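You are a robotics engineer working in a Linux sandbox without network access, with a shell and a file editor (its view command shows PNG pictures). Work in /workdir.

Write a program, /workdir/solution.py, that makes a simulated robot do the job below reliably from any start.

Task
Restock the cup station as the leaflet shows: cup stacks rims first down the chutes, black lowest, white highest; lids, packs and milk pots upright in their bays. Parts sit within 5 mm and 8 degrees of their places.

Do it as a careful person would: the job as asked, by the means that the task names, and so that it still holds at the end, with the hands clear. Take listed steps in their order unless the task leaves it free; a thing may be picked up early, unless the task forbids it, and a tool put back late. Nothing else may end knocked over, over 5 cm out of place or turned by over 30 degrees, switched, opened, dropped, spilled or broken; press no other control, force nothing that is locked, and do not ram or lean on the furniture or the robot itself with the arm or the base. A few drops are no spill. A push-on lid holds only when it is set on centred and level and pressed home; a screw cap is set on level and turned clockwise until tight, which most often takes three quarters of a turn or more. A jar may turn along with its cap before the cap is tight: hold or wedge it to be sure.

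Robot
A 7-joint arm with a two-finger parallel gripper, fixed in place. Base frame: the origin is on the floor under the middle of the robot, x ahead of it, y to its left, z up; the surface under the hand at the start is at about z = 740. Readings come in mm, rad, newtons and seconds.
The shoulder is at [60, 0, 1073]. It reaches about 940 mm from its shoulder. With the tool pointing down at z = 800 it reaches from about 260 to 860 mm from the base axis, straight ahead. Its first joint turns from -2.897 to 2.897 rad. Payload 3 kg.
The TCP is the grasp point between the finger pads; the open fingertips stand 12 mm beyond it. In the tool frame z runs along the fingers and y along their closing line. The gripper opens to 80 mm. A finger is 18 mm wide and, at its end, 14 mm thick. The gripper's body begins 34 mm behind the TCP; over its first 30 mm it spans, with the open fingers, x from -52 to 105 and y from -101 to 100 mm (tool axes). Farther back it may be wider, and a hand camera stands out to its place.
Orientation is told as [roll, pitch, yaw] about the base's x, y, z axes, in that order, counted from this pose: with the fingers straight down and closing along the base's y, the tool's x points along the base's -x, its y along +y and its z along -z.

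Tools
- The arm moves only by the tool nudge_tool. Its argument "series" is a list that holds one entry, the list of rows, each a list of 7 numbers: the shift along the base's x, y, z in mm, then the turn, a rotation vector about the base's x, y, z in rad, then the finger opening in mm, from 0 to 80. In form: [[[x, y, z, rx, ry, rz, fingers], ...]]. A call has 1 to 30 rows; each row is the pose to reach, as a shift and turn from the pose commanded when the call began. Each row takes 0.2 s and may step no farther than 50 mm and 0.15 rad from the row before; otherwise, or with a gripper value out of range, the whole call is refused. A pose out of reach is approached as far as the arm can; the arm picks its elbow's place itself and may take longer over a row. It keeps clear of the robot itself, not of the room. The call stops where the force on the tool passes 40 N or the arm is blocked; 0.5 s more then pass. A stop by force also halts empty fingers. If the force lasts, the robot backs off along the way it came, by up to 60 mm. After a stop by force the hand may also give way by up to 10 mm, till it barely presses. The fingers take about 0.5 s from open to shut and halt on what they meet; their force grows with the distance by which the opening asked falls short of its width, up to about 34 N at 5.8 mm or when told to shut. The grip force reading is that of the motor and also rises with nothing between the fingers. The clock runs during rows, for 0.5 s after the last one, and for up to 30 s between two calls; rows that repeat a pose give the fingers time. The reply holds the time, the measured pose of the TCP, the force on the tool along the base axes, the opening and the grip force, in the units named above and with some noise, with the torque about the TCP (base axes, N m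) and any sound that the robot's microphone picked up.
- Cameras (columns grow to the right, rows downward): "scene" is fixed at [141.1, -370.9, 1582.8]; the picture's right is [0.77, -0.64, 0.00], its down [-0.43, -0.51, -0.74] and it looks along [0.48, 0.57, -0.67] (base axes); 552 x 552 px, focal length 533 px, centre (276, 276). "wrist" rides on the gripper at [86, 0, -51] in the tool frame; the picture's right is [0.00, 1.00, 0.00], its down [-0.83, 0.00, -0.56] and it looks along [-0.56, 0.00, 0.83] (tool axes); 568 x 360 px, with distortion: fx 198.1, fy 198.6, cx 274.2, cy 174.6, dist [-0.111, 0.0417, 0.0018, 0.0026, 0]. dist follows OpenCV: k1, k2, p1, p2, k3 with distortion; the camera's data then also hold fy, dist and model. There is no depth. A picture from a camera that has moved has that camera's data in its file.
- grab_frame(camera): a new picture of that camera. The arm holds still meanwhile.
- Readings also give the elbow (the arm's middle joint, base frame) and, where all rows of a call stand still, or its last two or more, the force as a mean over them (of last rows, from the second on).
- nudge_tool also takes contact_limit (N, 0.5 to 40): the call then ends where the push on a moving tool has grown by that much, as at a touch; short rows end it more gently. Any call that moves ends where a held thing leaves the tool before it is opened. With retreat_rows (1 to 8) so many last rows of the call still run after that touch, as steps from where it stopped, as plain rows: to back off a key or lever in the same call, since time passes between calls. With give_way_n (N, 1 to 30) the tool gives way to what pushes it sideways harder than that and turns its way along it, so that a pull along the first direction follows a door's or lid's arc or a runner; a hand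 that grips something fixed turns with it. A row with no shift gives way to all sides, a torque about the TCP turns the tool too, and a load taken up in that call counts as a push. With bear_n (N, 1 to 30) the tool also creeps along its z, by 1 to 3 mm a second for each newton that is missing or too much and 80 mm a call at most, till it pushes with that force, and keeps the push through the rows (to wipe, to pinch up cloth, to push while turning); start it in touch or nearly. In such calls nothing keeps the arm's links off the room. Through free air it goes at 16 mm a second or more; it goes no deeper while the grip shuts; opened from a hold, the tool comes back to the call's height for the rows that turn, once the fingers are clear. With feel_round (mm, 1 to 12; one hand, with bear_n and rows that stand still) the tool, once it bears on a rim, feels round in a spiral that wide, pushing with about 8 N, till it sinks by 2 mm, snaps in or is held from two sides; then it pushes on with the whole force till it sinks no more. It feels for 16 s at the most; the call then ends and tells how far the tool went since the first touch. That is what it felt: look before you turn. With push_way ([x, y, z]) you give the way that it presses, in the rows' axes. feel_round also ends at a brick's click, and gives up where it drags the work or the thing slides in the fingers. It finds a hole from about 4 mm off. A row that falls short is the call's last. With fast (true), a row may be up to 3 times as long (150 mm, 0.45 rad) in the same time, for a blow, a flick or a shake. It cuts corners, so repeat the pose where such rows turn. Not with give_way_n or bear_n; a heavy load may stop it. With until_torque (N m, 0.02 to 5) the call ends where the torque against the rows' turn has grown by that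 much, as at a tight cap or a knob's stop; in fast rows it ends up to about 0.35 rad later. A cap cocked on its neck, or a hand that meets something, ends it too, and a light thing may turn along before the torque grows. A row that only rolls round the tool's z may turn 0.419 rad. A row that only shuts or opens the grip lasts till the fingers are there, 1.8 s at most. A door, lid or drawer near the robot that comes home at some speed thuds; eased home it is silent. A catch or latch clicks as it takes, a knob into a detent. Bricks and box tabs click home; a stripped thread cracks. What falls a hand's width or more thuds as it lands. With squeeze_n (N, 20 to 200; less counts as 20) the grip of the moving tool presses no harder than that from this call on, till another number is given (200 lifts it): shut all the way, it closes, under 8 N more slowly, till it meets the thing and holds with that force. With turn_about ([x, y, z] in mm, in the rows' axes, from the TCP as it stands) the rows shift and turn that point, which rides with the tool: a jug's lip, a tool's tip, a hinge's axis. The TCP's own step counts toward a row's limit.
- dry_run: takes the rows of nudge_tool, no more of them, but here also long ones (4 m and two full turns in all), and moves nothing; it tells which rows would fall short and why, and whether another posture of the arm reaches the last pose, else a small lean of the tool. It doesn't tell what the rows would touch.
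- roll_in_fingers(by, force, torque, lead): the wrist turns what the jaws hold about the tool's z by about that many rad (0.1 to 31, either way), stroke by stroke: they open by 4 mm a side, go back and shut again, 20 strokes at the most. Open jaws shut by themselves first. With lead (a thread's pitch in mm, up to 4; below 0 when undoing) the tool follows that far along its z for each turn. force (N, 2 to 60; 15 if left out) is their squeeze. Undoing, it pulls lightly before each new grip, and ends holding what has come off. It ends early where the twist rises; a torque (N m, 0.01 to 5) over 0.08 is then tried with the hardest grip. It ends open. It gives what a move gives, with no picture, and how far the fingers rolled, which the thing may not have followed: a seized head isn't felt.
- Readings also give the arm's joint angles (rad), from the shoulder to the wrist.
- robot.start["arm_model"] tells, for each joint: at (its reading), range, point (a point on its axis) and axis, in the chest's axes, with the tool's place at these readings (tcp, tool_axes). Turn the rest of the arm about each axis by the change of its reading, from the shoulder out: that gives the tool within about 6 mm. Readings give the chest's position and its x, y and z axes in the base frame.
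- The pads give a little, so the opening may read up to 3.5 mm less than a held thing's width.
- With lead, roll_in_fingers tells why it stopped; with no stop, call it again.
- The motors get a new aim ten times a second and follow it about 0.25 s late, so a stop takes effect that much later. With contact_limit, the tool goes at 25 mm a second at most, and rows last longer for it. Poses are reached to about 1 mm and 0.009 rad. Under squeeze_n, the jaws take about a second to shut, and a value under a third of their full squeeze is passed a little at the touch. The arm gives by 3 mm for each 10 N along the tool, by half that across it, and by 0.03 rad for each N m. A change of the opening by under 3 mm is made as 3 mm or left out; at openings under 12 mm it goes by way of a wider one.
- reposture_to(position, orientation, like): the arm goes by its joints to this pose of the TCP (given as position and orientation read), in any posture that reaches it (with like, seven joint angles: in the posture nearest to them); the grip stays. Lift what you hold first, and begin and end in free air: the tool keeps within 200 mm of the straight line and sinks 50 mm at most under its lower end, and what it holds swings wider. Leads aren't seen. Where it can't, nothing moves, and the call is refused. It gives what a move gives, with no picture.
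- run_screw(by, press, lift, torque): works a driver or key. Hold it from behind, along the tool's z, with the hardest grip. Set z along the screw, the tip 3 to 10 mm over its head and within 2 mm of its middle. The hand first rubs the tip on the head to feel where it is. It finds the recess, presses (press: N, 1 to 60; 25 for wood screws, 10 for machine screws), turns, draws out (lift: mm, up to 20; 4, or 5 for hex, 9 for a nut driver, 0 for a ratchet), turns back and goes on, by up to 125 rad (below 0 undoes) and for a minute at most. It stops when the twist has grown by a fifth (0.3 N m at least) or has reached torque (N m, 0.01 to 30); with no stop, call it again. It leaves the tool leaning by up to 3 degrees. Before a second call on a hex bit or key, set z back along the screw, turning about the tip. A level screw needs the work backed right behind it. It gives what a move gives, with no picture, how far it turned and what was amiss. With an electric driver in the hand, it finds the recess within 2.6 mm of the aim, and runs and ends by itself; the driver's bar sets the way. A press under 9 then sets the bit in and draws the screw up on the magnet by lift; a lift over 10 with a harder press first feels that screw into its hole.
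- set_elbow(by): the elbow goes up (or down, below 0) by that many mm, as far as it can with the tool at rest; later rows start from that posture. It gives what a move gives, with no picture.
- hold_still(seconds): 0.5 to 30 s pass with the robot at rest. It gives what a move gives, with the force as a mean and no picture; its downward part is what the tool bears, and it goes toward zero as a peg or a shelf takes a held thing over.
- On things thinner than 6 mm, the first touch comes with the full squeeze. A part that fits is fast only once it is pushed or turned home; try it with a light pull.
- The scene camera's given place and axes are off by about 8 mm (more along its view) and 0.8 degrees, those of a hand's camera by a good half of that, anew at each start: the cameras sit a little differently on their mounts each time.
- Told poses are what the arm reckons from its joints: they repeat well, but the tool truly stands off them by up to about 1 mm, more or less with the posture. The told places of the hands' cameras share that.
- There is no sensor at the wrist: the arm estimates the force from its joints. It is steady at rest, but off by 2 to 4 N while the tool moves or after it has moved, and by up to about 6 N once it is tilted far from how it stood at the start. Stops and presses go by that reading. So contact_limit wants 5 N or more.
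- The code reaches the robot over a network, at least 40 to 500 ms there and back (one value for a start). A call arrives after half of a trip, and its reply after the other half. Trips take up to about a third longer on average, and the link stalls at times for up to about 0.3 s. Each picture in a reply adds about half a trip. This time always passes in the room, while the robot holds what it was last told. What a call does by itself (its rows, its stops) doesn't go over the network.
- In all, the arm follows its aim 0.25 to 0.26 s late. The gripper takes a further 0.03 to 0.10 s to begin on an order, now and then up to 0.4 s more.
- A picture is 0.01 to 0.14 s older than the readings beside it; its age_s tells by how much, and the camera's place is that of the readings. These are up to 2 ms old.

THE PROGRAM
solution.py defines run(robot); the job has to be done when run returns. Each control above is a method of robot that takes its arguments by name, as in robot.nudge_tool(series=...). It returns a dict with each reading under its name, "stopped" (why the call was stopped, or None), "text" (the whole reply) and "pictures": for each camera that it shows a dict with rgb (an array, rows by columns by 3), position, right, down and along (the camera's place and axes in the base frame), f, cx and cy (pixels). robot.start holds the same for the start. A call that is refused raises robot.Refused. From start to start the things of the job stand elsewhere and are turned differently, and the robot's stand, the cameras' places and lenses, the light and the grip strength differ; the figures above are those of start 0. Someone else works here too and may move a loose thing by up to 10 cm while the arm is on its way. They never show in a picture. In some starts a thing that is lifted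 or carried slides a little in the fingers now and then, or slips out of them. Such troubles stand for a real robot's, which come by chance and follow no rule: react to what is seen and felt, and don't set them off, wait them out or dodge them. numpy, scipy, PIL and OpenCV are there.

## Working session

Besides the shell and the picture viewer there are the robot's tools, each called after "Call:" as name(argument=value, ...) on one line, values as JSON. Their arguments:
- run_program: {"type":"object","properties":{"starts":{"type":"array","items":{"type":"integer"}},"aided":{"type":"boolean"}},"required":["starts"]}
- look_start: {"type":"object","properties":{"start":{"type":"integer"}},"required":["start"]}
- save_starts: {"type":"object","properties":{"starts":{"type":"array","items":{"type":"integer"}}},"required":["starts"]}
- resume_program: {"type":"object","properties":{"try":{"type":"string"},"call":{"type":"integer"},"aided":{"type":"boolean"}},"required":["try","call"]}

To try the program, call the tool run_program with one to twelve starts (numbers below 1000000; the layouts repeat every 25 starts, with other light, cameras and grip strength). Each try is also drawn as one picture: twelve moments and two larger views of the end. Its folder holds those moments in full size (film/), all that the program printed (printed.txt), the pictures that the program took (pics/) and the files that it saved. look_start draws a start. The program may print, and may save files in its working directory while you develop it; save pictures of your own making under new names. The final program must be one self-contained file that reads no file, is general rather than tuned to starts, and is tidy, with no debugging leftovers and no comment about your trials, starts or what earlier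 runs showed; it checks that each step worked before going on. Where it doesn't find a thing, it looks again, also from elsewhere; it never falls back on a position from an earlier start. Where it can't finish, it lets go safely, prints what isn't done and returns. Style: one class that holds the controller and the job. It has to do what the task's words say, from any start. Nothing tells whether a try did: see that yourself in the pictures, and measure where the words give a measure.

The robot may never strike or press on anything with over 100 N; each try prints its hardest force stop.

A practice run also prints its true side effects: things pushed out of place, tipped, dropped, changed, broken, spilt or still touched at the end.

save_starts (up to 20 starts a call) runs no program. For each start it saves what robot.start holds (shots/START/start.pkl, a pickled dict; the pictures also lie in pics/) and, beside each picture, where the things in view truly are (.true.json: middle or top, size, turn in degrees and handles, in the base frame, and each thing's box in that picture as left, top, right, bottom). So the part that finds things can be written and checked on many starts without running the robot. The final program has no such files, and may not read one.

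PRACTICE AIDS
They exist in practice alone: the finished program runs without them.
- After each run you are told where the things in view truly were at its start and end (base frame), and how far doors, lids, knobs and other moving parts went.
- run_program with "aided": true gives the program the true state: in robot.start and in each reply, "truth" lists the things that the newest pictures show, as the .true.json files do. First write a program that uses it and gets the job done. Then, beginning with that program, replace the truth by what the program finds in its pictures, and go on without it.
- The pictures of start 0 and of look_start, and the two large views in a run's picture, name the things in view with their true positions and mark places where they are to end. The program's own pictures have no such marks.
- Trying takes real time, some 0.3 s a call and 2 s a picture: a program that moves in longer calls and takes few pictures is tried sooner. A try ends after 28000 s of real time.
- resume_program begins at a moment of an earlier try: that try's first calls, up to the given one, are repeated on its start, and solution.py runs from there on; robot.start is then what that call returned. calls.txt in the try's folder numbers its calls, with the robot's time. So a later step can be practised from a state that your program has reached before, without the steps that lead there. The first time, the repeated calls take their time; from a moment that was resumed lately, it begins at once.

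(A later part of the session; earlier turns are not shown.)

```bash
cd /workdir; ls; wc -l src/*; cat build.sh; cat src/a_head.py src/b_model.py
```

```text
base.py
build.sh
cal.pkl
cal5.npy
cal6.npy
col.py
core.py
dev1.py
ex1.py
ex2.py
ex3.py
ex4.py
exlib.py
g0.py
kin.py
m1.py
mont.py
o1.py
o10.py
o11.py
o12.py
o2.py
o3.py
o4.py
o5.py
o6.py
o7.py
o8.py
o9.py
off.py
p1.py
p2.py
p3.py
p4.py
p5.py
p6.py
p7.py
p8.py
pics
runp1.sh
runs
shots
solution.py
src
start0
t1.py
t2.py
t3.py
t4.py
t5.py
t6.py
t7.py
t8.py
tl.py
v
  167 src/a_head.py
  141 src/b_model.py
  169 src/c_cam.py
  116 src/d_arm.py
   99 src/e_path.py
  104 src/f_station.py
  159 src/g_parts.py
  128 src/h_plan.py
 1083 total
#!/bin/bash
# usage: build.sh [dev files...]
cd /workdir; cat src/[a-y]_*.py > core.py
if [ $# -gt 0 ]; then cat core.py "$@" > solution.py; fi
"""Restocks the cup station as its leaflet shows.

The hand camera finds the station and the parts. Each part is then picked and
put in its place along paths that are checked against a model of the table,
and each step is verified by a picture or by the readings of the gripper.

Lengths are in mm and poses are 4 x 4 matrices. The station's frame lies on the
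table under its middle, with x to the right, y to the back and z up; a part's
frame lies in the middle of its foot.
"""
from itertools import product
from types import SimpleNamespace as Record

import cv2
import numpy as np
from numpy.linalg import inv, norm
from scipy.ndimage import gaussian_filter1d, map_coordinates
from scipy.optimize import least_squares
from scipy.spatial import ConvexHull
from scipy.spatial.transform import Rotation

X, Y, Z = np.eye(3)
DEG = np.pi / 180


def pose(shift=(0, 0, 0), turn=(0, 0, 0)):
    """Poses from shifts and rotation vectors."""
    shift, turn = np.broadcast_arrays(np.asarray(shift, float), np.asarray(turn, float))
    result = np.zeros(shift.shape[:-1] + (4, 4))
    rotation = Rotation.from_rotvec(np.array(turn).reshape(-1, 3))
    result[..., :3, :3] = rotation.as_matrix().reshape(shift.shape + (3,))
    result[..., :3, 3] = shift
    result[..., 3, 3] = 1
    return result


def spin(axis, degrees):
    """Poses that turn about an axis."""
    return pose(turn=np.multiply.outer(np.multiply(degrees, DEG), axis))


def carry(frames, points):
    """Points of a frame, or of several frames, in the parent's axes."""
    points = np.asarray(points, float)
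    return points @ frames[..., :3, :3].swapaxes(-1, -2) + frames[..., None, :3, 3]


def difference(start, end):
    """The shift and the rotation vector that lead from one pose to another."""
    turn = end[..., :3, :3] @ start[..., :3, :3].swapaxes(-1, -2)
    axis = turn[..., [2, 0, 1], [1, 2, 0]] - turn[..., [1, 2, 0], [2, 0, 1]]
    angle = np.arctan2(norm(axis, axis=-1), np.einsum("...ii", turn) - 1)
    return end[..., :3, 3] - start[..., :3, 3], unit(axis) * angle[..., None]


def unit(vectors):
    return vectors / (norm(vectors, axis=-1, keepdims=True) + 1e-12)


def lattice(xs, ys, zs):
    return np.array(list(product(xs, ys, zs)), float)


def ring(radius, z, count=16):
    angles = np.arange(count) * 2 * np.pi / count
    return np.c_[radius * np.cos(angles), radius * np.sin(angles), np.full(count, z)]


def bounded(corners, planes):
    return Record(corners=corners, planes=planes, low=corners.min(0), high=corners.max(0))


def solid(*corners):
    """The convex solid round some points; bevel planes make distances true at its edges."""
    corners = np.vstack(corners)
    bevels = unit(np.delete(lattice(*[(-1, 0, 1)] * 3), 13, axis=0))
    normals = np.unique(np.vstack([ConvexHull(corners).equations[:, :3], bevels]).round(6), axis=0)
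    return bounded(corners, np.c_[normals, -(corners @ normals.T).max(0)])


def block(xs, ys, zs):
    return solid(lattice(xs, ys, zs))


def moved(frame, solids):
    back = inv(frame)
    return [bounded(carry(frame, s.corners), s.planes @ back) for s in solids]


def skin(solids, step):
    """Points that cover the surface of some solids."""
    points = []
    for s in solids:
        for a, b, c in s.corners[ConvexHull(s.corners).simplices]:
            n = int(max(norm(b - a), norm(c - a), norm(c - b)) / step * 2) + 1
            u, v = np.mgrid[:n + 1, :n + 1].reshape(2, -1, 1) / n
            points.append((a + u * (b - a) + v * (c - a))[(u + v)[:, 0] < 1.001])
    points = np.vstack([s.corners for s in solids] + points)
    return points[np.unique((points / step).round(), axis=0, return_index=True)[1]]


def clearance(points, solids, limit):
    """For each set of points, how far it stays from the solids, up to a limit."""
    least = np.full(len(points), float(limit))
    points = np.ascontiguousarray(points.transpose(2, 0, 1), np.float32)
    low, high = points.min(2).T, points.max(2).T
    for s in solids:
        floor, top = np.float32(s.low - limit), np.float32(s.high + limit)
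        sets = np.flatnonzero(((high > floor) & (low < top)).all(1) & (least > -5))
        if len(sets):
            near = points[:, sets]
            rows, columns = np.nonzero(((near > floor[:, None, None]) & (near < top[:, None, None])).all(0))
            planes = np.float32(s.planes)
            gaps = (planes[:, :3] @ near[:, rows, columns] + planes[:, 3:]).max(0)
            np.minimum.at(least, sets[rows], gaps.astype(float))
    return least


def hidden(eye, points, solids):
    """Which of the points a solid hides from the eye."""
    result = np.zeros(len(points), bool)
    low, high = np.vstack([points, eye]).min(0), np.vstack([points, eye]).max(0)
    for s in solids:
        if (s.low > high).any() or (s.high < low).any():
            continue
        start = s.planes @ np.r_[eye, 1]
        rate = (points - eye) @ s.planes[:, :3].T + 1e-9
        cross = -start / rate
        enter = np.where(rate < 0, cross, 0).max(1)
        leave = np.where(rate > 0, cross, 1).min(1)
        result |= enter < np.minimum(leave, 0.985)
    return result


def sample(image, pixels):
    """The values of a picture between its pixels."""
    if image.ndim == 3:
        return np.stack([sample(image[..., k], pixels) for k in range(image.shape[2])], -1)
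    return map_coordinates(image, [pixels[..., 1], pixels[..., 0]], order=1, mode="nearest")


def edge(corners, contrast=0, step=4.0, closed=True):
    """Samples along a line that has its inside on the left, as seen by the camera.

    Each row holds a point, the line's direction and the contrast: 1 where the
    inside is the lighter, -1 where it is the darker and 0 where it may be either.
    """
    corners = np.asarray(corners, float)
    if closed:
        corners = np.vstack([corners, corners[:1]])
    legs = np.diff(corners, axis=0)
    ends = np.cumsum(norm(legs, axis=1))
    count = max(2, int(ends[-1] / step))
    along = (np.arange(count) + 0.5) * ends[-1] / count
    leg = np.searchsorted(ends, along)
    way = unit(legs[leg])
    return np.c_[corners[leg + 1] - way * (ends[leg] - along)[:, None], way, np.full(count, contrast)]


def silhouette(corners, eye, contrast=0, step=4.0):
    """The outline of a convex body as seen from a point."""
    ahead = unit(corners.mean(0) - eye)
    right = unit(np.cross(ahead, (0.1, 0.2, 1)))
    rays = corners - eye
    flat = rays @ np.array([right, np.cross(right, ahead)]).T / np.maximum(rays @ ahead, 1)[:, None]
    return edge(corners[ConvexHull(flat).vertices], contrast, step)


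TABLE = 740.0
SAFE_HEIGHT = 215
AMPLE_ROOM, LEAST_ROOM = 12, 2
PICK_GAP, RELEASE_GAP = 16, 7
LIKENESS = 0.3
DOWN = spin(Y, 180)

# The hand, in the tool's frame.
CAMERA = np.array([86.0, 0, -51])
PADS = pose(8 * Z)
FINGER = [block((-9, 9), (0, 14), (-7, 12)),
          solid(lattice((-9, 9), (0, 14), [-7]), lattice((-10.5, 10.5), (8, 26), (-24, -35)))]
PALM = [solid(lattice((-18, 18), (-94, 94), [-35]), lattice((-21, 21), (-101, 101), [-46]),
              lattice((-27, 27), (-103, 103), [-75]), lattice((-32, 32), (-100, 103), [-115])),
        block((-52, -26), (-16, 16), (-82, -46)),
        solid(lattice((78, 98), (-15, 15), [-44]), lattice((68, 106), (-15, 15), [-60]),
              lattice((50, 102), (-15, 15), [-80]), lattice((28, 50), (-6, 6), [-100])),
        block((-35, 35), (-92, -30), (-145, -110)),
        solid(ring(46, -98), ring(46, -285))]
FINGER_POINTS = skin(FINGER, 5)
PALM_POINTS = np.vstack([skin(PALM[:3], 9), skin(PALM[3:], 22)])

# The station.
TOWER_FACES = (-206.2, -141.4, 141.4, 206.2)
TOWER_SIDE = ((-102.4, 8), (-102.2, 81), (-92.4, 89), (-41.8, 98.7), (-35.3, 106),
              (-53.8, 128.6), (-44.5, 137), (4.7, 146), (13, 154.3),
              (-6.4, 176.4), (3.4, 185), (52.2, 193.6), (108.8, 147.7), (108.7, 8))
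TIERS = (TOWER_SIDE[:4] + ((108.7, 99), (108.7, 8)),
         TOWER_SIDE[5:8] + ((108.8, 147.7), (108.7, 50), (12, 50)),
         TOWER_SIDE[9:13] + ((60, 100),))
TOWERS = [solid([(x, y, z) for x in faces for y, z in tier])
          for faces in (TOWER_FACES[:2], TOWER_FACES[2:]) for tier in TIERS]
PLATE_TOP = 20.2
PLATE = block((-105, 105), (-108.3, -62.5), (0, PLATE_TOP))
PACK_BAYS = block((-105.5, 105.5), (10.5, 63), (0, 76.5))
LID_BAYS = ([block((x - 1.2, x + 1.2), (-60, 11), (0, 36.5)) for x in (-104, -34.6, 34.6, 104)]
            + [block((-105, 105), (-60, -57.5), (0, 36.5))])
FOOT = block((-208.8, 208.8), (-112, 109), (0, 7.4))
STATION = TOWERS + [PACK_BAYS, PLATE, FOOT] + LID_BAYS
WELL_RADIUS = 17.1
WELLS = lattice((-74.85, -24.95, 24.95, 74.85), [-85.9], [PLATE_TOP])


# The shelf with the leaflet, from the middle of its front edge, and the walls round the table.
SHELF_BOARD = block((-226, 226), (0, 190), (88.5, 103.5))
LEAFLET = np.array([(-210, 21, 104), (210, 21, 104), (210, 168, 362), (-210, 168, 362)], float)
SHELF = [SHELF_BOARD, solid(LEAFLET, LEAFLET * (1, 0, 1) + 190 * Y)]
SHELF += [block((x - 8, x + 8), (8, 190), (0, 89)) for x in (-200, 200)]
WALLS = [block((-900, 900), (300, 600), (0, 1200)),
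         block((-1000, -690), (-300, 600), (0, 1200)), block((690, 1000), (-300, 600), (0, 1200))]

# Paints: ranges of lightness and of warmth (red less blue), both against the table's colour.
BLACK = (0, 0.24, -0.45, 0.3)
BROWN = (0.18, 0.55, 0.4, 0.85)
WHITE = (0.5, 3, -0.17, 0.15)
GREY = (0.28, 1.2, -0.17, 0.22)
WOOD = (0.28, 1.0, 0.17, 0.58)
YELLOW = (0.15, 0.8, 0.6, 2)
GOLD = (0, 0.55, 0.3, 2)
NAVY = (0, 0.55, -3, -0.35)
BLUE = (0.35, 3, -2, -0.2)


def turned(*profile):
    """A round solid from pairs of radius and height."""
    return solid(*(ring(radius, z, 36) for radius, z in profile))


def facing(points, normals):
    """A patch of surface: rows of a point and its normal."""
    return np.c_[points, unit(np.broadcast_to(normals, points.shape))]


def band(radius, *heights):
    points = np.vstack([ring(radius, z) for z in heights])
    return facing(points, points * (1, 1, 0) / radius + 0.1 * Z)


CUP = Record(name="cup stack", height=135.5, width=44, disc=(19.1, 135.5),
             solids=[solid(ring(28.6, 0), ring(28.6, 70), ring(19.5, 135.5))],
             bodies=[turned((28, 0), (28, 68)), turned((26.2, 69), (19.1, 135.5))],
             marks=[ring(19.1, 135.5, 36)])
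LID = Record(name="lid stack", height=45.5, width=61, disc=(25.5, 45),
             solids=[solid(ring(31, 0), ring(31, 39), ring(25.5, 45.5))],
             bodies=[turned((30.5, 0), (30.5, 38)), turned((26, 39), (25, 45.5))],
             marks=[ring(25, 45.5, 36)])
POT = Record(name="pot", height=26, width=38, disc=(16.3, 25.9),
             solids=[solid(ring(14, 0), ring(19.4, 22), ring(19.4, 26))],
             bodies=[turned((13, 0), (16.6, 24)), turned((19, 24.5), (19, 26))],
             marks=[ring(16.3, 26, 36)])
BOX = block((-14.5, 14.5), (-22, 22), (0, 58))
FILLING = block((-11.5, 11.5), (-18.5, 18.5), (58, 99))
PACK = Record(name="pack", height=99, width=37, disc=None, solids=[BOX, FILLING],
              bodies=[BOX, FILLING], marks=[BOX.corners[[1, 5, 7, 3]]])
BOX_SIDES = np.vstack([facing(lattice([14.5 * side], (-14, 0, 14), (12, 26, 40)), side * X) for side in (-1, 1)]
                      + [facing(lattice((-8, 0, 8), [22 * side], (8, 16, 24)), side * Y) for side in (-1, 1)])
FILLING_CORE = facing(lattice((-5, 5), (-9, 0, 9), (68, 80)), 0 * Z)
LID_FACES = np.vstack([facing(ring(19, 45.5), Z), band(30.5, 20)])
for shape in (CUP, LID, POT, PACK):
    shape.points = skin(shape.solids, 10)


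def sort(name, kind, count, patches, ragged=False):
    """A sort of part; the outline of a ragged filling tells nothing."""
    return Record(name=f"{name} {kind.name}", kind=kind, count=count, patches=patches,
                  outlined=kind.bodies[:1] if ragged else kind.bodies)


CUPS = [sort(name, CUP, 2, [(band(23, 90, 105, 120), paint), (facing(ring(9, 135), Z), WHITE)])
        for name, paint in (("black", BLACK), ("brown", BROWN), ("white", WHITE))]
PACKS = [sort("stirrer", PACK, 2, [(BOX_SIDES, GREY), (FILLING_CORE, WOOD)]),
         sort("sugar", PACK, 2, [(BOX_SIDES, YELLOW), (FILLING_CORE, GOLD)], ragged=True),
         sort("coffee", PACK, 2, [(BOX_SIDES, NAVY), (FILLING_CORE, NAVY)], ragged=True)]
LIDS = [sort("black", LID, 2, [(LID_FACES, BLACK)]), sort("white", LID, 1, [(LID_FACES, WHITE)])]
MILK = sort("milk", POT, 4, [(facing(ring(13, 26), Z), BLUE)])
SORTS = CUPS + PACKS + LIDS + [MILK]

# How each kind is handled: the levels at which it may be held, the leans of the hand, its turns
# about its own axis, how deep its place is, and the poses over its seat at which it is let go.
ROUND = np.arange(0, 360, 6)
HANDLING = {
    CUP.name: Record(levels=(110, 122), leans=(0, 15, 30, 45, -15, -30, 60, 75), turns=ROUND, depth=100,
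                     releases=[(0, pose((0, 3.2, 2)))]),
    PACK.name: Record(levels=(74, 86), leans=(0, 10, -10, 20, -20, 32, -32), turns=(0, 180), depth=31,
                      releases=[(0, pose(2 * Z))]),
    LID.name: Record(levels=(35,), leans=(0, -25, 25, -35, 35, 45, 55), turns=ROUND, depth=29,
                     releases=[(0.25 * drop + 0.15 * norm(slant),
                                pose(Z * (drop + 8 + 0.53 * norm(slant)), DEG * np.array(slant)) @ pose(-8 * Z))
                               for drop in (4, 8, 12, 16, 20)
                               for slant in ((0, 0, 0), (5, 0, 0), (10, 0, 0), (8, 6, 0), (8, -6, 0))]),
    POT.name: Record(levels=(23,), leans=(0, 20, -20, 35, -35), turns=ROUND, depth=9,
                     releases=[(0.5 * drop, pose(Z * drop)) for drop in (3, 6, 9, 12)])}

# What belongs where, in the leaflet's order.
SEATS = ([(cups, pose((x, y, z)) @ spin(X, 45) @ pose((0, 29.1, -99.7))) for x in (-173.8, 173.8)
          for cups, (y, z) in zip(CUPS, ((-102, 81), (-54, 129), (-6, 177)))]
         + [(PACKS[k // 2], pose(((k - 2.5) * 34.7, 36.7, 46))) for k in range(6)]
         + [(LIDS[x == 0], pose((x, -23.5, 8))) for x in (0, -69, 69)]
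         + [(MILK, pose((x, y, 11))) for x, y, _ in WELLS[[0, 3, 1, 2]]])
```

```bash
cd /workdir; cat src/c_cam.py src/d_arm.py src/e_path.py
```

```text
class Setback(Exception):
    """A step did not work out."""


class Restocker:
    """The controller and the job."""

    def __init__(self, robot):
        self.robot = robot
        self.reading = robot.start
        self.opening = 80.0
        self.mount = np.eye(4)
        self.station = None
        self.shelf = []
        self.parts = []
        self.held = None
        self.slots = [Record(sort=sort, seat=seat, part=None) for sort, seat in SEATS]
        self.learn_arm(robot.start)

    # ----- pictures -----

    def view(self, picture, on_hand=True):
        """A picture with its camera and a mask of what the hand leaves free."""
        told = pose(picture["position"])
        axes = np.array([picture[name] for name in ("right", "down", "along")], float).T
        told[:3, :3] = Rotation.from_matrix(axes).as_matrix()
        rgb = np.asarray(picture["rgb"], np.float32)
        view = Record(rgb=rgb, grey=rgb.mean(2), told=told, on_hand=on_hand, tool=self.tool(),
                      focus=np.array([picture["f"], picture.get("fy", picture["f"])]),
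                      centre=np.array([picture["cx"], picture["cy"]]),
                      lens=picture.get("dist", [0] * 5), tones=None,
                      free=np.ones(rgb.shape[:2], np.uint8))
        smooth = cv2.GaussianBlur(rgb, (0, 0), 0.9)
        view.smooth, view.slopes = smooth, np.stack(np.gradient(smooth, axis=(1, 0)), -1)
        view.grain = max(1.5, 2 * float(np.median(norm(view.slopes, axis=(2, 3)))))
        if on_hand:
            palm = block((-18, 21), (-101, 101), (-46, -35))
            for s in moved(view.tool, self.fingers(self.reading["grip_width"]) + [palm]):
                outline = cv2.convexHull(self.project(view, skin([s], 25)).astype(np.int32))
                cv2.fillConvexPoly(view.free, outline, 0)
        view.free = cv2.erode(view.free, np.ones((9, 9) if on_hand else (3, 3)), borderValue=0)
        return view

    def look(self):
        return self.view(self.robot.grab_frame(camera="wrist")["pictures"]["wrist"])

    def eye(self, view):
        """The camera's pose, with the measured error of its mount taken out."""
        return view.told @ self.mount if view.on_hand else view.told

    def project(self, view, points):
        eye = self.eye(view)
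        local = (points - eye[:3, 3]) @ eye[:3, :3]
        x, y = np.moveaxis(np.clip(local[..., :2] / np.maximum(local[..., 2:], 1e-3), -4, 4), -1, 0)
        k1, k2, p1, p2, k3 = view.lens
        r = x * x + y * y
        gain = 1 + r * (k1 + r * (k2 + r * k3))
        bent = np.stack([x * gain + 2 * p1 * x * y + p2 * (r + 2 * x * x),
                         y * gain + 2 * p2 * x * y + p1 * (r + 2 * y * y)], -1)
        return bent * view.focus + view.centre

    def flatten(self, view, image, points):
        """The picture as it falls on a grid of points, and where it is valid."""
        pixels = self.project(view, points).astype(np.float32)
        return (cv2.remap(image, pixels, None, cv2.INTER_LINEAR, borderMode=cv2.BORDER_REPLICATE),
                cv2.remap(view.free, pixels, None, cv2.INTER_NEAREST) > 0)

    @staticmethod
    def floor_grid(frame, xs, ys, z):
        """A level grid of points in a frame, with y along the rows."""
        return carry(frame, np.stack(np.broadcast_arrays(xs[None], ys[:, None], z), -1))

    @staticmethod
    def fingers(opening):
        return [s for side in (0, 180)
                for s in moved(spin(Z, side) @ pose(Y * opening / 2), FINGER)]

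    # ----- matching models to pictures -----

    def cast(self, view, frames, edges):
        """Where edge samples fall in a picture, and the direction toward their inside."""
        pixels = self.project(view, carry(frames, edges[:, :3]))
        way = unit(self.project(view, carry(frames, edges[:, :3] + 0.3 * edges[:, 3:6])) - pixels)
        return pixels, way[..., ::-1] * (1, -1)

    @staticmethod
    def pick_pixels(image, pixels):
        columns = np.clip(pixels[..., 0] + 0.5, 0, image.shape[1] - 1).astype(int)
        rows = np.clip(pixels[..., 1] + 0.5, 0, image.shape[0] - 1).astype(int)
        return image[rows, columns]

    def in_sight(self, view, points, solids):
        seen = self.pick_pixels(view.free, self.project(view, points)) > 0
        return seen & ~hidden(self.eye(view)[:3, 3], points, solids)

    def agreement(self, view, frames, edges):
        """For each pose of a model, how well each of its samples lies on an edge, up to 1."""
        pixels, inward = self.cast(view, frames, edges)
        slopes = self.pick_pixels(view.slopes, pixels)
        across = np.einsum("...cd,...d->...c", slopes, inward)
        power = (slopes ** 2).sum((-1, -2))
        fit = (across ** 2).sum(-1) / (power + 1e-9)
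        score = (2 * fit - 1) * power / (power + view.grain ** 2)
        score = np.where(across.sum(-1) * edges[:, 6] < 0, np.minimum(score, 0), score)
        return np.maximum(score, -0.2) * self.pick_pixels(view.free, pixels)

    def seek(self, views, model, frame, trials):
        """Of some poses near a frame, the one at which a model's edges fit best, with its score."""
        total, count = np.zeros(len(trials)), 0
        for view in views:
            edges = model(view, frame)
            count += len(edges)
            for first in range(0, len(trials) if len(edges) else 0, 1000):
                batch = slice(first, first + 1000)
                total[batch] += self.agreement(view, trials[batch], edges).sum(1)
        return total.max() / max(count, 20), trials[total.argmax()]

    def trace(self, view, frame, edges, reach):
        """The nearest edges in a picture: their pixels, normals and trust."""
        pixels, inward = self.cast(view, frame, edges)
        steps = np.arange(-reach - 0.5, reach + 0.51, 0.25)
        line = pixels[:, None] + steps[:, None] * inward[:, None]
        side = 0.8 * inward[:, None, ::-1] * (1, -1)
        profile = sum(sample(view.rgb, line + k * side) for k in (-1, 0, 1)) / 3
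        slope = gaussian_filter1d(profile[:, 4:] - profile[:, :-4], 1.2, axis=1, mode="nearest")
        strength = norm(slope, axis=2) * (slope.sum(2) * edges[:, 6:] >= 0)
        peak = np.zeros(strength.shape, bool)
        peak[:, 1:-1] = (strength[:, 1:-1] > strength[:, :-2]) & (strength[:, 1:-1] >= strength[:, 2:])
        liking = peak * strength * np.exp(-(steps[2:-2] / reach) ** 2)
        best = np.clip(liking.argmax(1), 1, strength.shape[1] - 2)
        before, at, after = (strength[np.arange(len(best)), best + k] for k in (-1, 0, 1))
        offset = steps[best + 2] + 0.125 * (before - after) / np.minimum(before - 2 * at + after, -1e-6)
        trust = peak.any(1) * np.clip(at / (3 * view.grain) - 0.4, 0, 1)
        return pixels + (offset * (trust > 0))[:, None] * inward, inward, trust

    def fit(self, views, model, place, slack, reaches=(4, 2.5, 1.5, 1.5)):
        """The numbers that lay a model's edges on those in the pictures.

        place(numbers) gives the model's pose, model(view, pose) its edges in sight, and
        slack how far each number may be expected to lie from zero.
        """
        slack = np.asarray(slack, float)
        numbers = np.zeros(len(slack))
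        for reach in reaches:
            frame = place(numbers)
            matches = []
            for view in views:
                edges = model(view, frame)
                if len(edges):
                    matches.append((view, edges[:, :3], *self.trace(view, frame, edges, reach)))

            def misses(values):
                trial = place(values)
                gaps = [((self.project(view, carry(trial, points)) - pixels) * normals).sum(1)
                        for view, points, pixels, normals, _ in matches]
                return np.concatenate([*gaps, values / slack])

            trust = np.concatenate([*(match[4] for match in matches), np.ones(len(slack))])
            for _ in range(5):
                miss = misses(numbers)
                rates = np.transpose([misses(numbers + step) - miss for step in np.diag(slack * 0.01)])
                weights = trust / (1 + (miss / (0.25 * reach)) ** 2)
                weights[-len(slack):] = 1
                normal = rates.T * weights
                numbers = numbers - np.linalg.solve(normal @ rates, normal @ miss) * slack * 0.01
        miss = misses(numbers)[:-len(slack)]
        return numbers, float((trust[:-len(slack)] * (np.abs(miss) < 0.8)).sum() / max(len(miss), 1))

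    # ----- the arm -----

    def tool(self):
        """The measured pose of the tool."""
        turn = Rotation.from_euler("xyz", self.reading["orientation"]).as_rotvec()
        return pose(self.reading["position"], turn) @ DOWN

    def joints(self):
        return np.array(self.reading["joint angles"], float)

    def learn_arm(self, start):
        model = start["arm_model"]
        chest = pose(start["chest position"])
        chest[:3, :3] = np.array(start["chest axes"]).T
        tool = pose(model["tcp"], Rotation.from_matrix(np.array(model["tool_axes"]).T).as_rotvec())
        low, high = np.array(model["range"], float).T
        points = carry(chest, model["point"])
        axes = unit(np.array(model["axis"]) @ chest[:3, :3].T)
        twists = np.zeros((7, 4, 4))
        twists[:, :3, :3] = np.cross(np.eye(3), axes[:, None])
        twists[:, :3, 3] = np.cross(points, axes)
        self.arm = Record(rest=np.array(model["at"]), low=low, high=high, tool=chest @ tool,
                          points=points, axes=axes, twists=twists)
        self.shoulder = points[1]

    def forward(self, joints):
        """The tool's poses and each joint's place and axis, for rows of joint angles."""
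        arm, angles = self.arm, (joints - self.arm.rest)[..., None, None]
        links = np.eye(4) + np.sin(angles) * arm.twists + (1 - np.cos(angles)) * (arm.twists @ arm.twists)
        for k in range(1, 7):
            links[:, k] = links[:, k - 1] @ links[:, k]
        turns = links[..., :3, :3]
        points = (turns @ arm.points[..., None])[..., 0] + links[..., :3, 3]
        return links[:, 6] @ arm.tool, points, (turns @ arm.axes[..., None])[..., 0]

    def inverse(self, tools, joints, rounds=14):
        """Joint angles near given ones for some tool poses, and which of them are reached."""
        low, high = self.arm.low + 0.06, self.arm.high - 0.06
        joints = first = np.clip(np.broadcast_to(joints, (len(tools), 7)), low, high)
        for left in range(rounds, 0, -1):
            reached, points, axes = self.forward(joints)
            shift, turn = difference(reached, tools)
            error = np.c_[shift / 300, turn]
            levers = np.cross(axes, reached[:, None, :3, 3] - points) / 300
            jacobian = np.concatenate([levers, axes], 2).swapaxes(1, 2)
            ease = np.clip(np.minimum(joints - low, high - joints) / 0.25, 0.02, 1)
            weighted = jacobian * (ease * [1, 1, 0.3, 1, 1, 1, 1])[:, None]
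            wish = np.zeros_like(joints)
            if left > 9:
                wish += (np.maximum(low + 0.35 - joints, 0) - np.maximum(joints - high + 0.35, 0)) / 2
                wish[:, 2] += 0.15 * (first - joints)[:, 2]
            wanted = error[..., None] - jacobian @ wish[..., None]
            pull = np.linalg.solve(weighted @ jacobian.swapaxes(1, 2) + 3e-4 * np.eye(6), wanted)
            step = wish + (weighted.swapaxes(1, 2) @ pull)[..., 0]
            step /= np.maximum(1, 2 * np.abs(step).max(1, keepdims=True))
            joints = np.clip(joints + step, low, high)
        return joints, norm(error, axis=1) < 0.003

    def postures(self, tools, elbow=0):
        """Joint angles for tool poses, with the elbow up, or out to one side and the wrist turned over."""
        wrist = tools[:, :3, 3] - 200 * tools[:, :3, 2] - self.shoulder
        seed = [-elbow, 0.7, 1.1 * elbow, 2.3, -2.2 * elbow, 0.8, 0] if elbow else [0, 0.3, 0, 1.9, 0, 0.9, 0]
        joints = np.tile(seed, (len(tools), 1))
        joints[:, 0] += np.arctan2(wrist[:, 1], wrist[:, 0])
        rest = inv(self.forward(joints)[0]) @ tools
        roll = np.arctan2(rest[:, 1, 0] - rest[:, 0, 1], rest[:, 0, 0] + rest[:, 1, 1])
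        least = (self.arm.low[6] + self.arm.high[6]) / 2 - np.pi
        joints[:, 6] = (roll - least) % (2 * np.pi) + least
        return self.inverse(tools, joints, 30)

    def strain(self, joints):
        """How near the joints are to their limits: 0 when far, over 1 when too near."""
        spare = np.minimum(joints - self.arm.low, self.arm.high - joints).min(-1)
        return np.clip((0.4 - spare) / 0.3, 0, None)

    def send(self, rows, **options):
        rows = [[float(value) for value in row] + [float(self.opening)] for row in rows]
        self.reading = self.robot.nudge_tool(series=[rows], **options)

    def glide(self, goal, touch=None):
        """Moves the tool straight to a pose, till a touch if asked; tells whether it arrived."""
        shift, turn = difference(self.tool(), goal)
        stride = 5 if touch else 22 if self.held else 30
        count = int(np.clip(max(norm(shift) / stride, norm(turn) / 0.08), 0, 28)) + 2
        shares = np.arange(1, count + 1) / count
        if not touch:
            shares = (shares + (1 - np.cos(np.pi * shares)) / 2) / 2
        self.send(np.outer(shares, np.r_[shift, turn]), **({"contact_limit": touch} if touch else {}))
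        return not self.reading["stopped"] and norm(difference(self.tool(), goal)[0]) < 3

    def settle(self, goal):
        """Takes out what is left between the measured pose and the goal."""
        for _ in range(4):
            shift, turn = difference(self.tool(), goal)
            if norm(shift) < 0.35 and norm(turn) < 0.003:
                break
            self.glide(goal)

    def grip(self, opening):
        """Opens the fingers, or shuts them gently; returns the gap between them."""
        self.opening = opening
        self.send(np.zeros((2, 6)), squeeze_n=20)
        return self.reading["grip_width"]

    def swing(self, joints):
        """Moves by the joints, in legs short enough to keep to the checked way."""
        start = self.joints()
        legs = int(np.max(np.abs(joints - start) / [1.0, 0.8, 0.8, 1.2, 1.2, 1.2, 3.0])) + 1
        for via in np.linspace(start, joints, legs + 1)[1:]:
            tool = self.forward(via[None])[0][0]
            angles = Rotation.from_matrix((tool @ DOWN)[:3, :3]).as_euler("xyz")
            self.reading = self.robot.reposture_to(
                position=tool[:3, 3].tolist(), orientation=angles.tolist(), like=via.tolist())
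            if self.reading["stopped"]:
                raise Setback("the arm was stopped: " + str(self.reading["stopped"]))

    # ----- free paths -----

    def obstacles(self, without=None, layer=0):
        """All solids in the robot's frame, the table first; a layer on it may stand for loose parts."""
        column = ring(115, 0) + self.shoulder * (1, 1, 0)
        solids = [block((-2000, 2000), (-2000, 2000), (0, TABLE + layer)),
                  solid(column, column + Z * (self.shoulder[2] + 110))]
        return solids + moved(self.station, STATION) + self.shelf + self.part_solids(without)

    def part_solids(self, without=None):
        return [s for part in self.parts if part is not without and part is not self.held
                for s in moved(part.pose, part.kind.solids)]

    @staticmethod
    def hand_points(opening):
        finger = FINGER_POINTS + Y * opening / 2
        return np.vstack([PALM_POINTS, finger, finger * (1, -1, 1)])

    def moving_points(self):
        """The hand and its load as they are now, in the tool's frame."""
        points = self.hand_points(self.reading["grip_width"])
        if self.held:
            points = np.vstack([points, carry(self.held.hold, self.held.kind.points)])
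        return points

    def arm_room(self, joints, solids):
        """How far the forearm and the wrist stay from the solids."""
        _, points, axes = self.forward(joints)
        forearm = points[:, 5:6] - np.arange(0, 400, 35)[:, None] * axes[:, 4:5]
        flank = [forearm[:, :5] + side * axes[:, 5:6] for side in (40, 75)]
        centres = np.concatenate([forearm, *flank, (points[:, 5:6] + points[:, 6:]) / 2], 1)
        return clearance(centres, solids[:1] + solids[2:], 100) - 57

    def aloft(self, tool, points):
        """Poses over a pose that are clear of all on the table, ever nearer to the robot."""
        rise = max(0, TABLE + SAFE_HEIGHT - carry(tool, points)[:, 2].min())
        inward = unit((self.shoulder - tool[:3, 3]) * (1, 1, 0))
        return pose(Z * rise + np.outer((0, 50, 100, 160, 220, -60), inward)) @ tool

    def travel(self, goal):
        """Takes the arm to some joint angles by the shortest way that is clear."""
        start, points, solids = self.joints(), self.moving_points(), self.obstacles(layer=CUP.height)

        def room(joints):
            tools = self.forward(joints)[0]
            return np.minimum(clearance(carry(tools, points), solids, 30), self.arm_room(joints, solids))

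        def raised(joints):
            tools = pose(Z * 70) @ self.aloft(self.forward(joints[None])[0][0], points)[[0, 2, 4]]
            angles, reached = self.inverse(tools, joints)
            return list(angles[reached])

        def routes():
            yield []
            ups, downs = raised(start), raised(goal)
            yield from ([via] for via in ups + downs)
            yield from (list(pair) for pair in product(ups, downs))
            for first, last in product(ups[:1] or [start], downs[:1] or [goal]):
                folded = [[q[0], -0.3, 0, 1.9, 0, 1.5, q[6]] for q in (start, goal)]
                yield [first, *np.array(folded), last]

        needed = min(20, room(np.array([start, goal])).min() - 2)
        for route in routes():
            stops = [start, *route, goal]
            way = np.vstack([np.linspace(a, b, int(np.abs(b - a).max() / 0.05) + 2)
                             for a, b in zip(stops, stops[1:])])
            if room(way).min() >= needed:
                for joints in stops[1:]:
                    self.swing(joints)
                return
        raise Setback("no free way for the arm")

    def vantage(self, point, distance, side, tilt=20):
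        """Joint angles that aim the camera at a point, or None.

        The camera stands to the given side of the hand, in degrees from the station's
        front. Where that is out of reach or too near to something, the view leans.
        """
        sight = spin(Y, -20)[:3, 2]
        outward = unit((point - self.shoulder) * (1, 1, 0))
        leans, sides = np.array(list(product((0, 12, -12, 24, 36, 48), (0, 25, -25)))).T
        upright = pose(turn=difference(np.eye(4), self.station)[1]) @ spin(Z, 90 + side + sides)
        tools = (pose(point) @ spin(np.cross(outward, Z), leans) @ upright @ spin(Y, tilt) @ DOWN
                 @ pose(-distance * sight - CAMERA))
        joints, reached = self.postures(tools)
        solids = self.obstacles(layer=CUP.height)
        room = clearance(carry(tools, self.moving_points()), solids, 40)
        good = np.flatnonzero(reached & (room > 25) & (self.arm_room(joints, solids) > 25)
                              & (self.strain(joints) < 1))
        return joints[good[0]] if len(good) else None

    def look_at(self, point, distance, side, tilt=20):
        """A list with a picture of a point of the station's frame; empty if none can be had."""
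        joints = self.vantage(carry(self.station, [point])[0], distance, side, tilt)
        if joints is None:
            return []
        self.travel(joints)
        return [self.look()]
```

```bash
cd /workdir; cat src/f_station.py src/g_parts.py
```

```text
    # ----- finding the station -----

    def guess_station(self, views):
        """The likeliest poses of the dark station on the light table, best first."""
        step = 8
        xs, ys = np.arange(-200, 1200, step), np.arange(-1100, 1100, step)
        both = (-185, -175, -165, 165, 175, 185)
        layers = ((0, 0.7, lattice(range(-220, 221, 10), (-135, -125), [0])),
                  (0, 0.3, lattice((-235, 235), range(-120, 0, 10), [0])),
                  (PLATE_TOP, 0.7, lattice(range(-95, 96, 10), (-95, -85, -75), [0])),
                  (PLATE_TOP, -0.4, lattice(range(-95, 96, 10), (-45, -25, -5), [0])),
                  (PLATE_TOP, -0.4, lattice((-135, -125, 125, 135), range(-95, 0, 10), [0])),
                  (70, -0.3, lattice(range(-95, 96, 10), (20, 35, 50), [0])),
                  (70, -0.4, lattice(both, range(-90, 100, 15), [0])),
                  (150, -0.2, lattice(both, range(0, 100, 15), [0])))
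        maps = {z: 0 for z, _, _ in layers}
        for view, z in product(views, maps):
            light = np.minimum(view.grey / np.percentile(view.grey, 90), 0.7) - 0.4
            light, valid = self.flatten(view, light, self.floor_grid(pose(Z * TABLE), xs, ys, z))
            maps[z] = maps[z] + cv2.GaussianBlur(light * valid, (0, 0), 0.7) / len(views)
        found = []
        for yaw in range(0, 360, 4):
            score = 0
            for z, weight, points in layers:
                kernel = np.zeros((71, 71), np.float32)
                cells = (carry(spin(Z, yaw), points) / step).round().astype(int) + 35
                np.add.at(kernel, (cells[:, 1], cells[:, 0]), weight / len(points))
                score += cv2.filter2D(maps[z], -1, kernel, borderType=cv2.BORDER_CONSTANT)
            facing = (xs * np.sin(yaw * DEG) - ys[:, None] * np.cos(yaw * DEG)) < -200
            _, best, _, (column, row) = cv2.minMaxLoc(score * facing)
            found.append((best, pose((xs[column], ys[row], TABLE)) @ spin(Z, yaw)))
        return sorted(found, key=lambda entry: -entry[0])

    def station_edges(self, view, frame):
        """The edges of the milk plate and its wells, the foot and the towers that are in sight."""
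        eye = carry(inv(frame), [self.eye(view)[:3, 3]])[0]
        rims = np.vstack([edge(ring(WELL_RADIUS, 0, 48)[::-1] + well, 1) for well in WELLS])
        level = np.vstack([rims, edge(PLATE.corners[[1, 5, 7, 3]], 1)])
        facing = (np.cross(level[:, 3:6], Z) * unit(eye - level[:, :3])).sum(1)
        foot = silhouette(FOOT.corners, eye, -1, 8)
        edges = np.vstack([level[np.r_[facing[:len(rims)] > -0.1, facing[len(rims):] < 0]],
                           foot[~hidden(eye, foot[:, :3], [PLATE])]])
        edges = edges[~hidden(eye, edges[:, :3], TOWERS + [PACK_BAYS] + LID_BAYS)]
        for x, side in zip(TOWER_FACES, (-X, X, -X, X)):
            line = edge([(x, y, z) for y, z in TOWER_SIDE], -1, 6, closed=False)
            rim, toward = np.cross(X, line[:, 3:6]), eye - line[:, :3]
            line[:, 3:6] *= np.sign((np.cross(line[:, 3:6], toward) * (rim + side)).sum(1))[:, None]
            grazed = (toward @ side > 0) != ((toward * rim).sum(1) > 0)
            backed = hidden(eye, eye + 4 * (2.5 * (rim + side) - toward), TOWERS + [PACK_BAYS])
            edges = np.vstack([edges, line[grazed & ~backed]])
        return edges[self.in_sight(view, carry(frame, edges[:, :3]), self.part_solids())]

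    def seek_station(self, view, span, degrees):
        """The pose near the one believed at which the station's edges fit a picture best."""
        shifts = np.arange(-span, span + 1, 2.5)
        turns = spin(Z, np.arange(-degrees, degrees + 0.1, 1.25))
        steps = (pose(lattice(shifts, shifts, [0]))[:, None] @ turns).reshape(-1, 4, 4)
        return self.seek([view], lambda *seen: self.station_edges(*seen)[::3], self.station,
                         self.station @ steps)

    def calibrate(self, views):
        """Finds the station's pose and the error of the camera's mount together."""
        slack = np.array([4, 4, 4, 0.012, 0.012, 0.012, 10, 10, 0.05])
        marks = np.vstack([WELLS, lattice((-170, 170), [-60], [100])])
        start = self.station

        def place(numbers):
            self.mount = pose(numbers[:3], numbers[3:6])
            self.station = start @ pose((*numbers[6:8], 0), Z * numbers[8])
            return self.station

        def misses(numbers):
            points = carry(place(numbers), marks)
            return np.concatenate([*((self.project(view, points) - seen).ravel()
                                     for view, seen in sightings), numbers / slack])

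        rough = np.zeros(9)
        for span in (25, 10):
            sightings = [(view, self.project(view, carry(self.seek_station(view, span, 1.25)[1], marks)))
                         for view in views]
            rough = least_squares(misses, rough, loss="cauchy", f_scale=2, x_scale=slack).x
            place(rough)
        fine, quality = self.fit(views, self.station_edges, lambda numbers: place(rough + numbers), slack)
        place(rough + fine)
        return quality

    def find_shelf(self, views):
        """Places the shelf by its own and the leaflet's edges; tells how well they fit."""
        towers = moved(self.station, TOWERS)

        def model(view, frame):
            eye = carry(inv(frame), [self.eye(view)[:3, 3]])[0]
            board = silhouette(SHELF_BOARD.corners, eye, 0, 12)
            edges = np.vstack([board[~hidden(eye, board[:, :3], SHELF[1:2])], edge(LEAFLET, 1, 12)])
            return edges[self.in_sight(view, carry(frame, edges[:, :3]), towers)]

        frame = self.station @ pose(Y * 175)
        for xs, ys, yaws in (([0], range(-60, 91, 3), range(-12, 13)), (range(-120, 121, 3), [0], [0]),
                             (range(-4, 5, 2), range(-4, 5, 2), np.arange(-1, 1.1, 0.5))):
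            steps = (pose(lattice(xs, ys, [0]))[:, None] @ spin(Z, yaws)).reshape(-1, 4, 4)
            score, frame = self.seek(views, model, frame, frame @ steps)
        self.shelf = moved(frame, SHELF + WALLS)
        return score

    # ----- finding the parts -----

    def furniture(self):
        return moved(self.station, TOWERS + [PACK_BAYS, PLATE] + LID_BAYS) + self.shelf

    def tones(self, view):
        """Lightness and warmth of each pixel, against the table's colour in that picture."""
        if view.tones is None:
            spots = carry(self.station, lattice(range(-600, 601, 30), range(-220, 400, 30), [0]))
            spots = spots[self.in_sight(view, spots, self.furniture() + moved(self.station, [FOOT]))]
            if len(spots) > 15:
                white = np.median(sample(view.smooth, self.project(view, spots)), 0)
            else:
                white = np.percentile(view.smooth, 85, axis=(0, 1))
            colour = view.smooth / np.maximum(white, 30).astype(np.float32)
            light = colour.mean(2)
            view.tones = np.dstack([light, (colour[..., 0] - colour[..., 2]) / (light + 0.03)])
        return view.tones

    @staticmethod
    def painted(tones, paint):
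        return ((tones > paint[::2]) & (tones < paint[1::2])).all(-1)

    def outline(self, part):
        """The edge model of a part among the other things."""
        others = self.furniture() + self.part_solids(part) if part is not self.held else []

        def model(view, frame):
            eye = carry(inv(frame), [self.eye(view)[:3, 3]])[0]
            step = max(1.5, norm(eye - Z * part.kind.height / 2) / 70)
            lines = [(silhouette(body.corners, eye, 0, step), body) for body in part.sort.outlined]
            lines += [(edge(mark, 0, step), None) for mark in part.kind.marks if eye[2] > mark[0, 2] + 5]
            edges = np.vstack([
                line[~hidden(eye, line[:, :3], [body for body in part.kind.bodies if body is not own])]
                for line, own in lines])
            return edges[self.in_sight(view, carry(frame, edges[:, :3]), others)]

        return model

    def colour_match(self, part, views):
        """The share of a part's surface that shows the paints of its sort."""
        others = self.furniture() + self.part_solids(part)
        shares = []
        for patch, paint in part.sort.patches:
            points, normals = carry(part.pose, patch[:, :3]), patch[:, 3:] @ part.pose[:3, :3].T
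            hits = []
            for view in views:
                slant = (unit(self.eye(view)[:3, 3] - points) * normals).sum(1)
                seen = points[((slant > 0.25) | (slant == 0)) & self.in_sight(view, points, others)]
                hits += list(self.painted(self.pick_pixels(self.tones(view), self.project(view, seen)), paint))
            if len(hits) > 4:
                shares.append(np.mean(hits))
        return min(shares, default=0)

    def best_views(self, part, views, count=4):
        """The pictures that show most of a part from nearest."""
        model = self.outline(part)
        middle = carry(part.pose, [Z * part.kind.height / 2])
        near = [view for view in views if self.in_sight(view, middle, [])[0]]
        sizes = [len(model(view, part.pose)) for view in near]
        return [near[k] for k in np.argsort(sizes)[::-1][:count] if sizes[k] > 12]

    def likeness(self, part, views):
        """How well a part's edges and colours fit the pictures, up to 1."""
        edges = self.seek(views, self.outline(part), part.pose, part.pose[None])[0]
        return edges * min(1, 0.2 + self.colour_match(part, views))

    def refine(self, part, views, reaches=(3, 2, 1.5)):
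        """Shifts and turns a part on the table till it fits the pictures."""
        start = part.pose

        def place(numbers):
            frame = pose(turn=Z * numbers[2]) @ start
            frame[:3, 3] = start[:3, 3] + (*numbers[:2], 0)
            return frame

        slack = (5, 5, 1e-6 if part.kind.disc and start[2, 2] ** 2 > 0.9 else 0.15)
        part.pose = place(self.fit(views, self.outline(part), place, slack, reaches)[0])

    def hints(self, kind, views):
        """Places where a part of some kind may stand, by its round top or its filling's colour."""
        xs, ys = np.arange(-640, 640, 2.0), np.arange(-330, 420, 2.0)
        radius, z = kind.disc or (0, 75)
        grid = self.floor_grid(self.station, xs, ys, z)
        offsets = np.arange(-16, 17) * 2.0
        spokes = offsets + 1j * offsets[:, None]
        kernel = np.exp(-((np.abs(spokes) - radius) / 1.8) ** 2)
        kernel = kernel / kernel.sum() * np.exp(2j * np.angle(spokes))
        total, weights = 0, 0.4
        for view in views:
            eye = self.eye(view)[:3, 3]
            if kind.disc:
                flat, valid = self.flatten(view, view.smooth, grid)
                down, across = np.gradient(flat, axis=(0, 1))
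                power = (across ** 2 + down ** 2).sum(2) + (view.grain / 1.5) ** 2
                score = (cv2.filter2D((across ** 2 - down ** 2).sum(2) / power, -1, kernel.real)
                         + cv2.filter2D((2 * across * down).sum(2) / power, -1, kernel.imag))
            else:
                filled = sum(self.painted(self.tones(view), paint) for paint in (WOOD, GOLD, NAVY)) > 0
                flat, valid = self.flatten(view, filled.astype(np.float32), grid)
                score = cv2.GaussianBlur(flat, (0, 0), 5) - 0.5 * cv2.GaussianBlur(flat, (0, 0), 16)
            coarse = grid[2::5, 2::5]
            free = ~hidden(eye, coarse.reshape(-1, 3), self.furniture()).reshape(coarse.shape[:2])
            steep = free * unit(eye - coarse)[..., 2].clip(0) ** 3
            weight = cv2.erode(cv2.resize(steep, valid.shape[::-1]) * valid, np.ones((9, 9)))
            total, weights = total + weight * score, weights + weight
        score = cv2.GaussianBlur(total / weights, (0, 0), 0.8)
        peaks = (score == cv2.dilate(score, np.ones((21, 21)))) & (score > 0.13)
        return (grid[peaks] - z * Z)[np.argsort(-score[peaks])]

    def room_for(self, part):
        """Whether a part could be where it is believed to be, for the other things there."""
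        points = carry(part.pose, part.kind.points)[None]
        return clearance(points, moved(self.station, STATION) + self.shelf + self.part_solids(part), 1)[0] > -4.5

    def classify(self, part, sorts, views):
        """Gives a part the sort whose colours it shows best; tells how well."""
        matches = []
        for part.sort in sorts:
            matches.append(self.colour_match(part, views))
        part.sort = sorts[np.argmax(matches)]
        return max(matches)

    def examine(self, sorts, spot, views):
        """The best account of an upright part of one of some like sorts near a spot."""
        part = Record(kind=sorts[0].kind, sort=sorts[0], pose=pose(spot), slot=None, score=0)
        views = self.best_views(part, views)
        if not views:
            return part
        if self.classify(part, sorts, views) < 0.15:
            return part
        if not part.kind.disc:
            model, shifts = self.outline(part), pose(lattice(range(-15, 16, 3), range(-15, 16, 3), [0]))
            frames = part.pose @ spin(Z, range(0, 180, 10))
            part.pose = max((self.seek(views, model, frame, shifts @ frame) for frame in frames),
                            key=lambda entry: entry[0])[1]
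            self.classify(part, sorts, views)
        self.refine(part, views)
        part.score = self.likeness(part, views) * self.room_for(part)
        return part

    def missing(self, sort):
        return sort.count - sum(part.sort is sort for part in self.parts)

    def find_parts(self, views):
        """Adds the parts that the pictures show and that are still missing."""
        for kind in (CUP, PACK, LID, POT):
            sorts = [sort for sort in SORTS if sort.kind is kind]
            wanted = sum(self.missing(sort) for sort in sorts)
            if not wanted:
                continue
            solids = moved(self.station, [FOOT]) + self.part_solids()
            spots = [spot for spot in self.hints(kind, views)
                     if clearance(spot[None, None] + 3 * Z, solids, 10)[0] > 8]
            found = [self.examine(sorts, spot, views) for spot in spots[:wanted + 6]]
            for part in sorted(found, key=lambda part: -part.score):
                if part.score > LIKENESS and self.missing(part.sort) and self.room_for(part):
                    self.parts.append(part)
```

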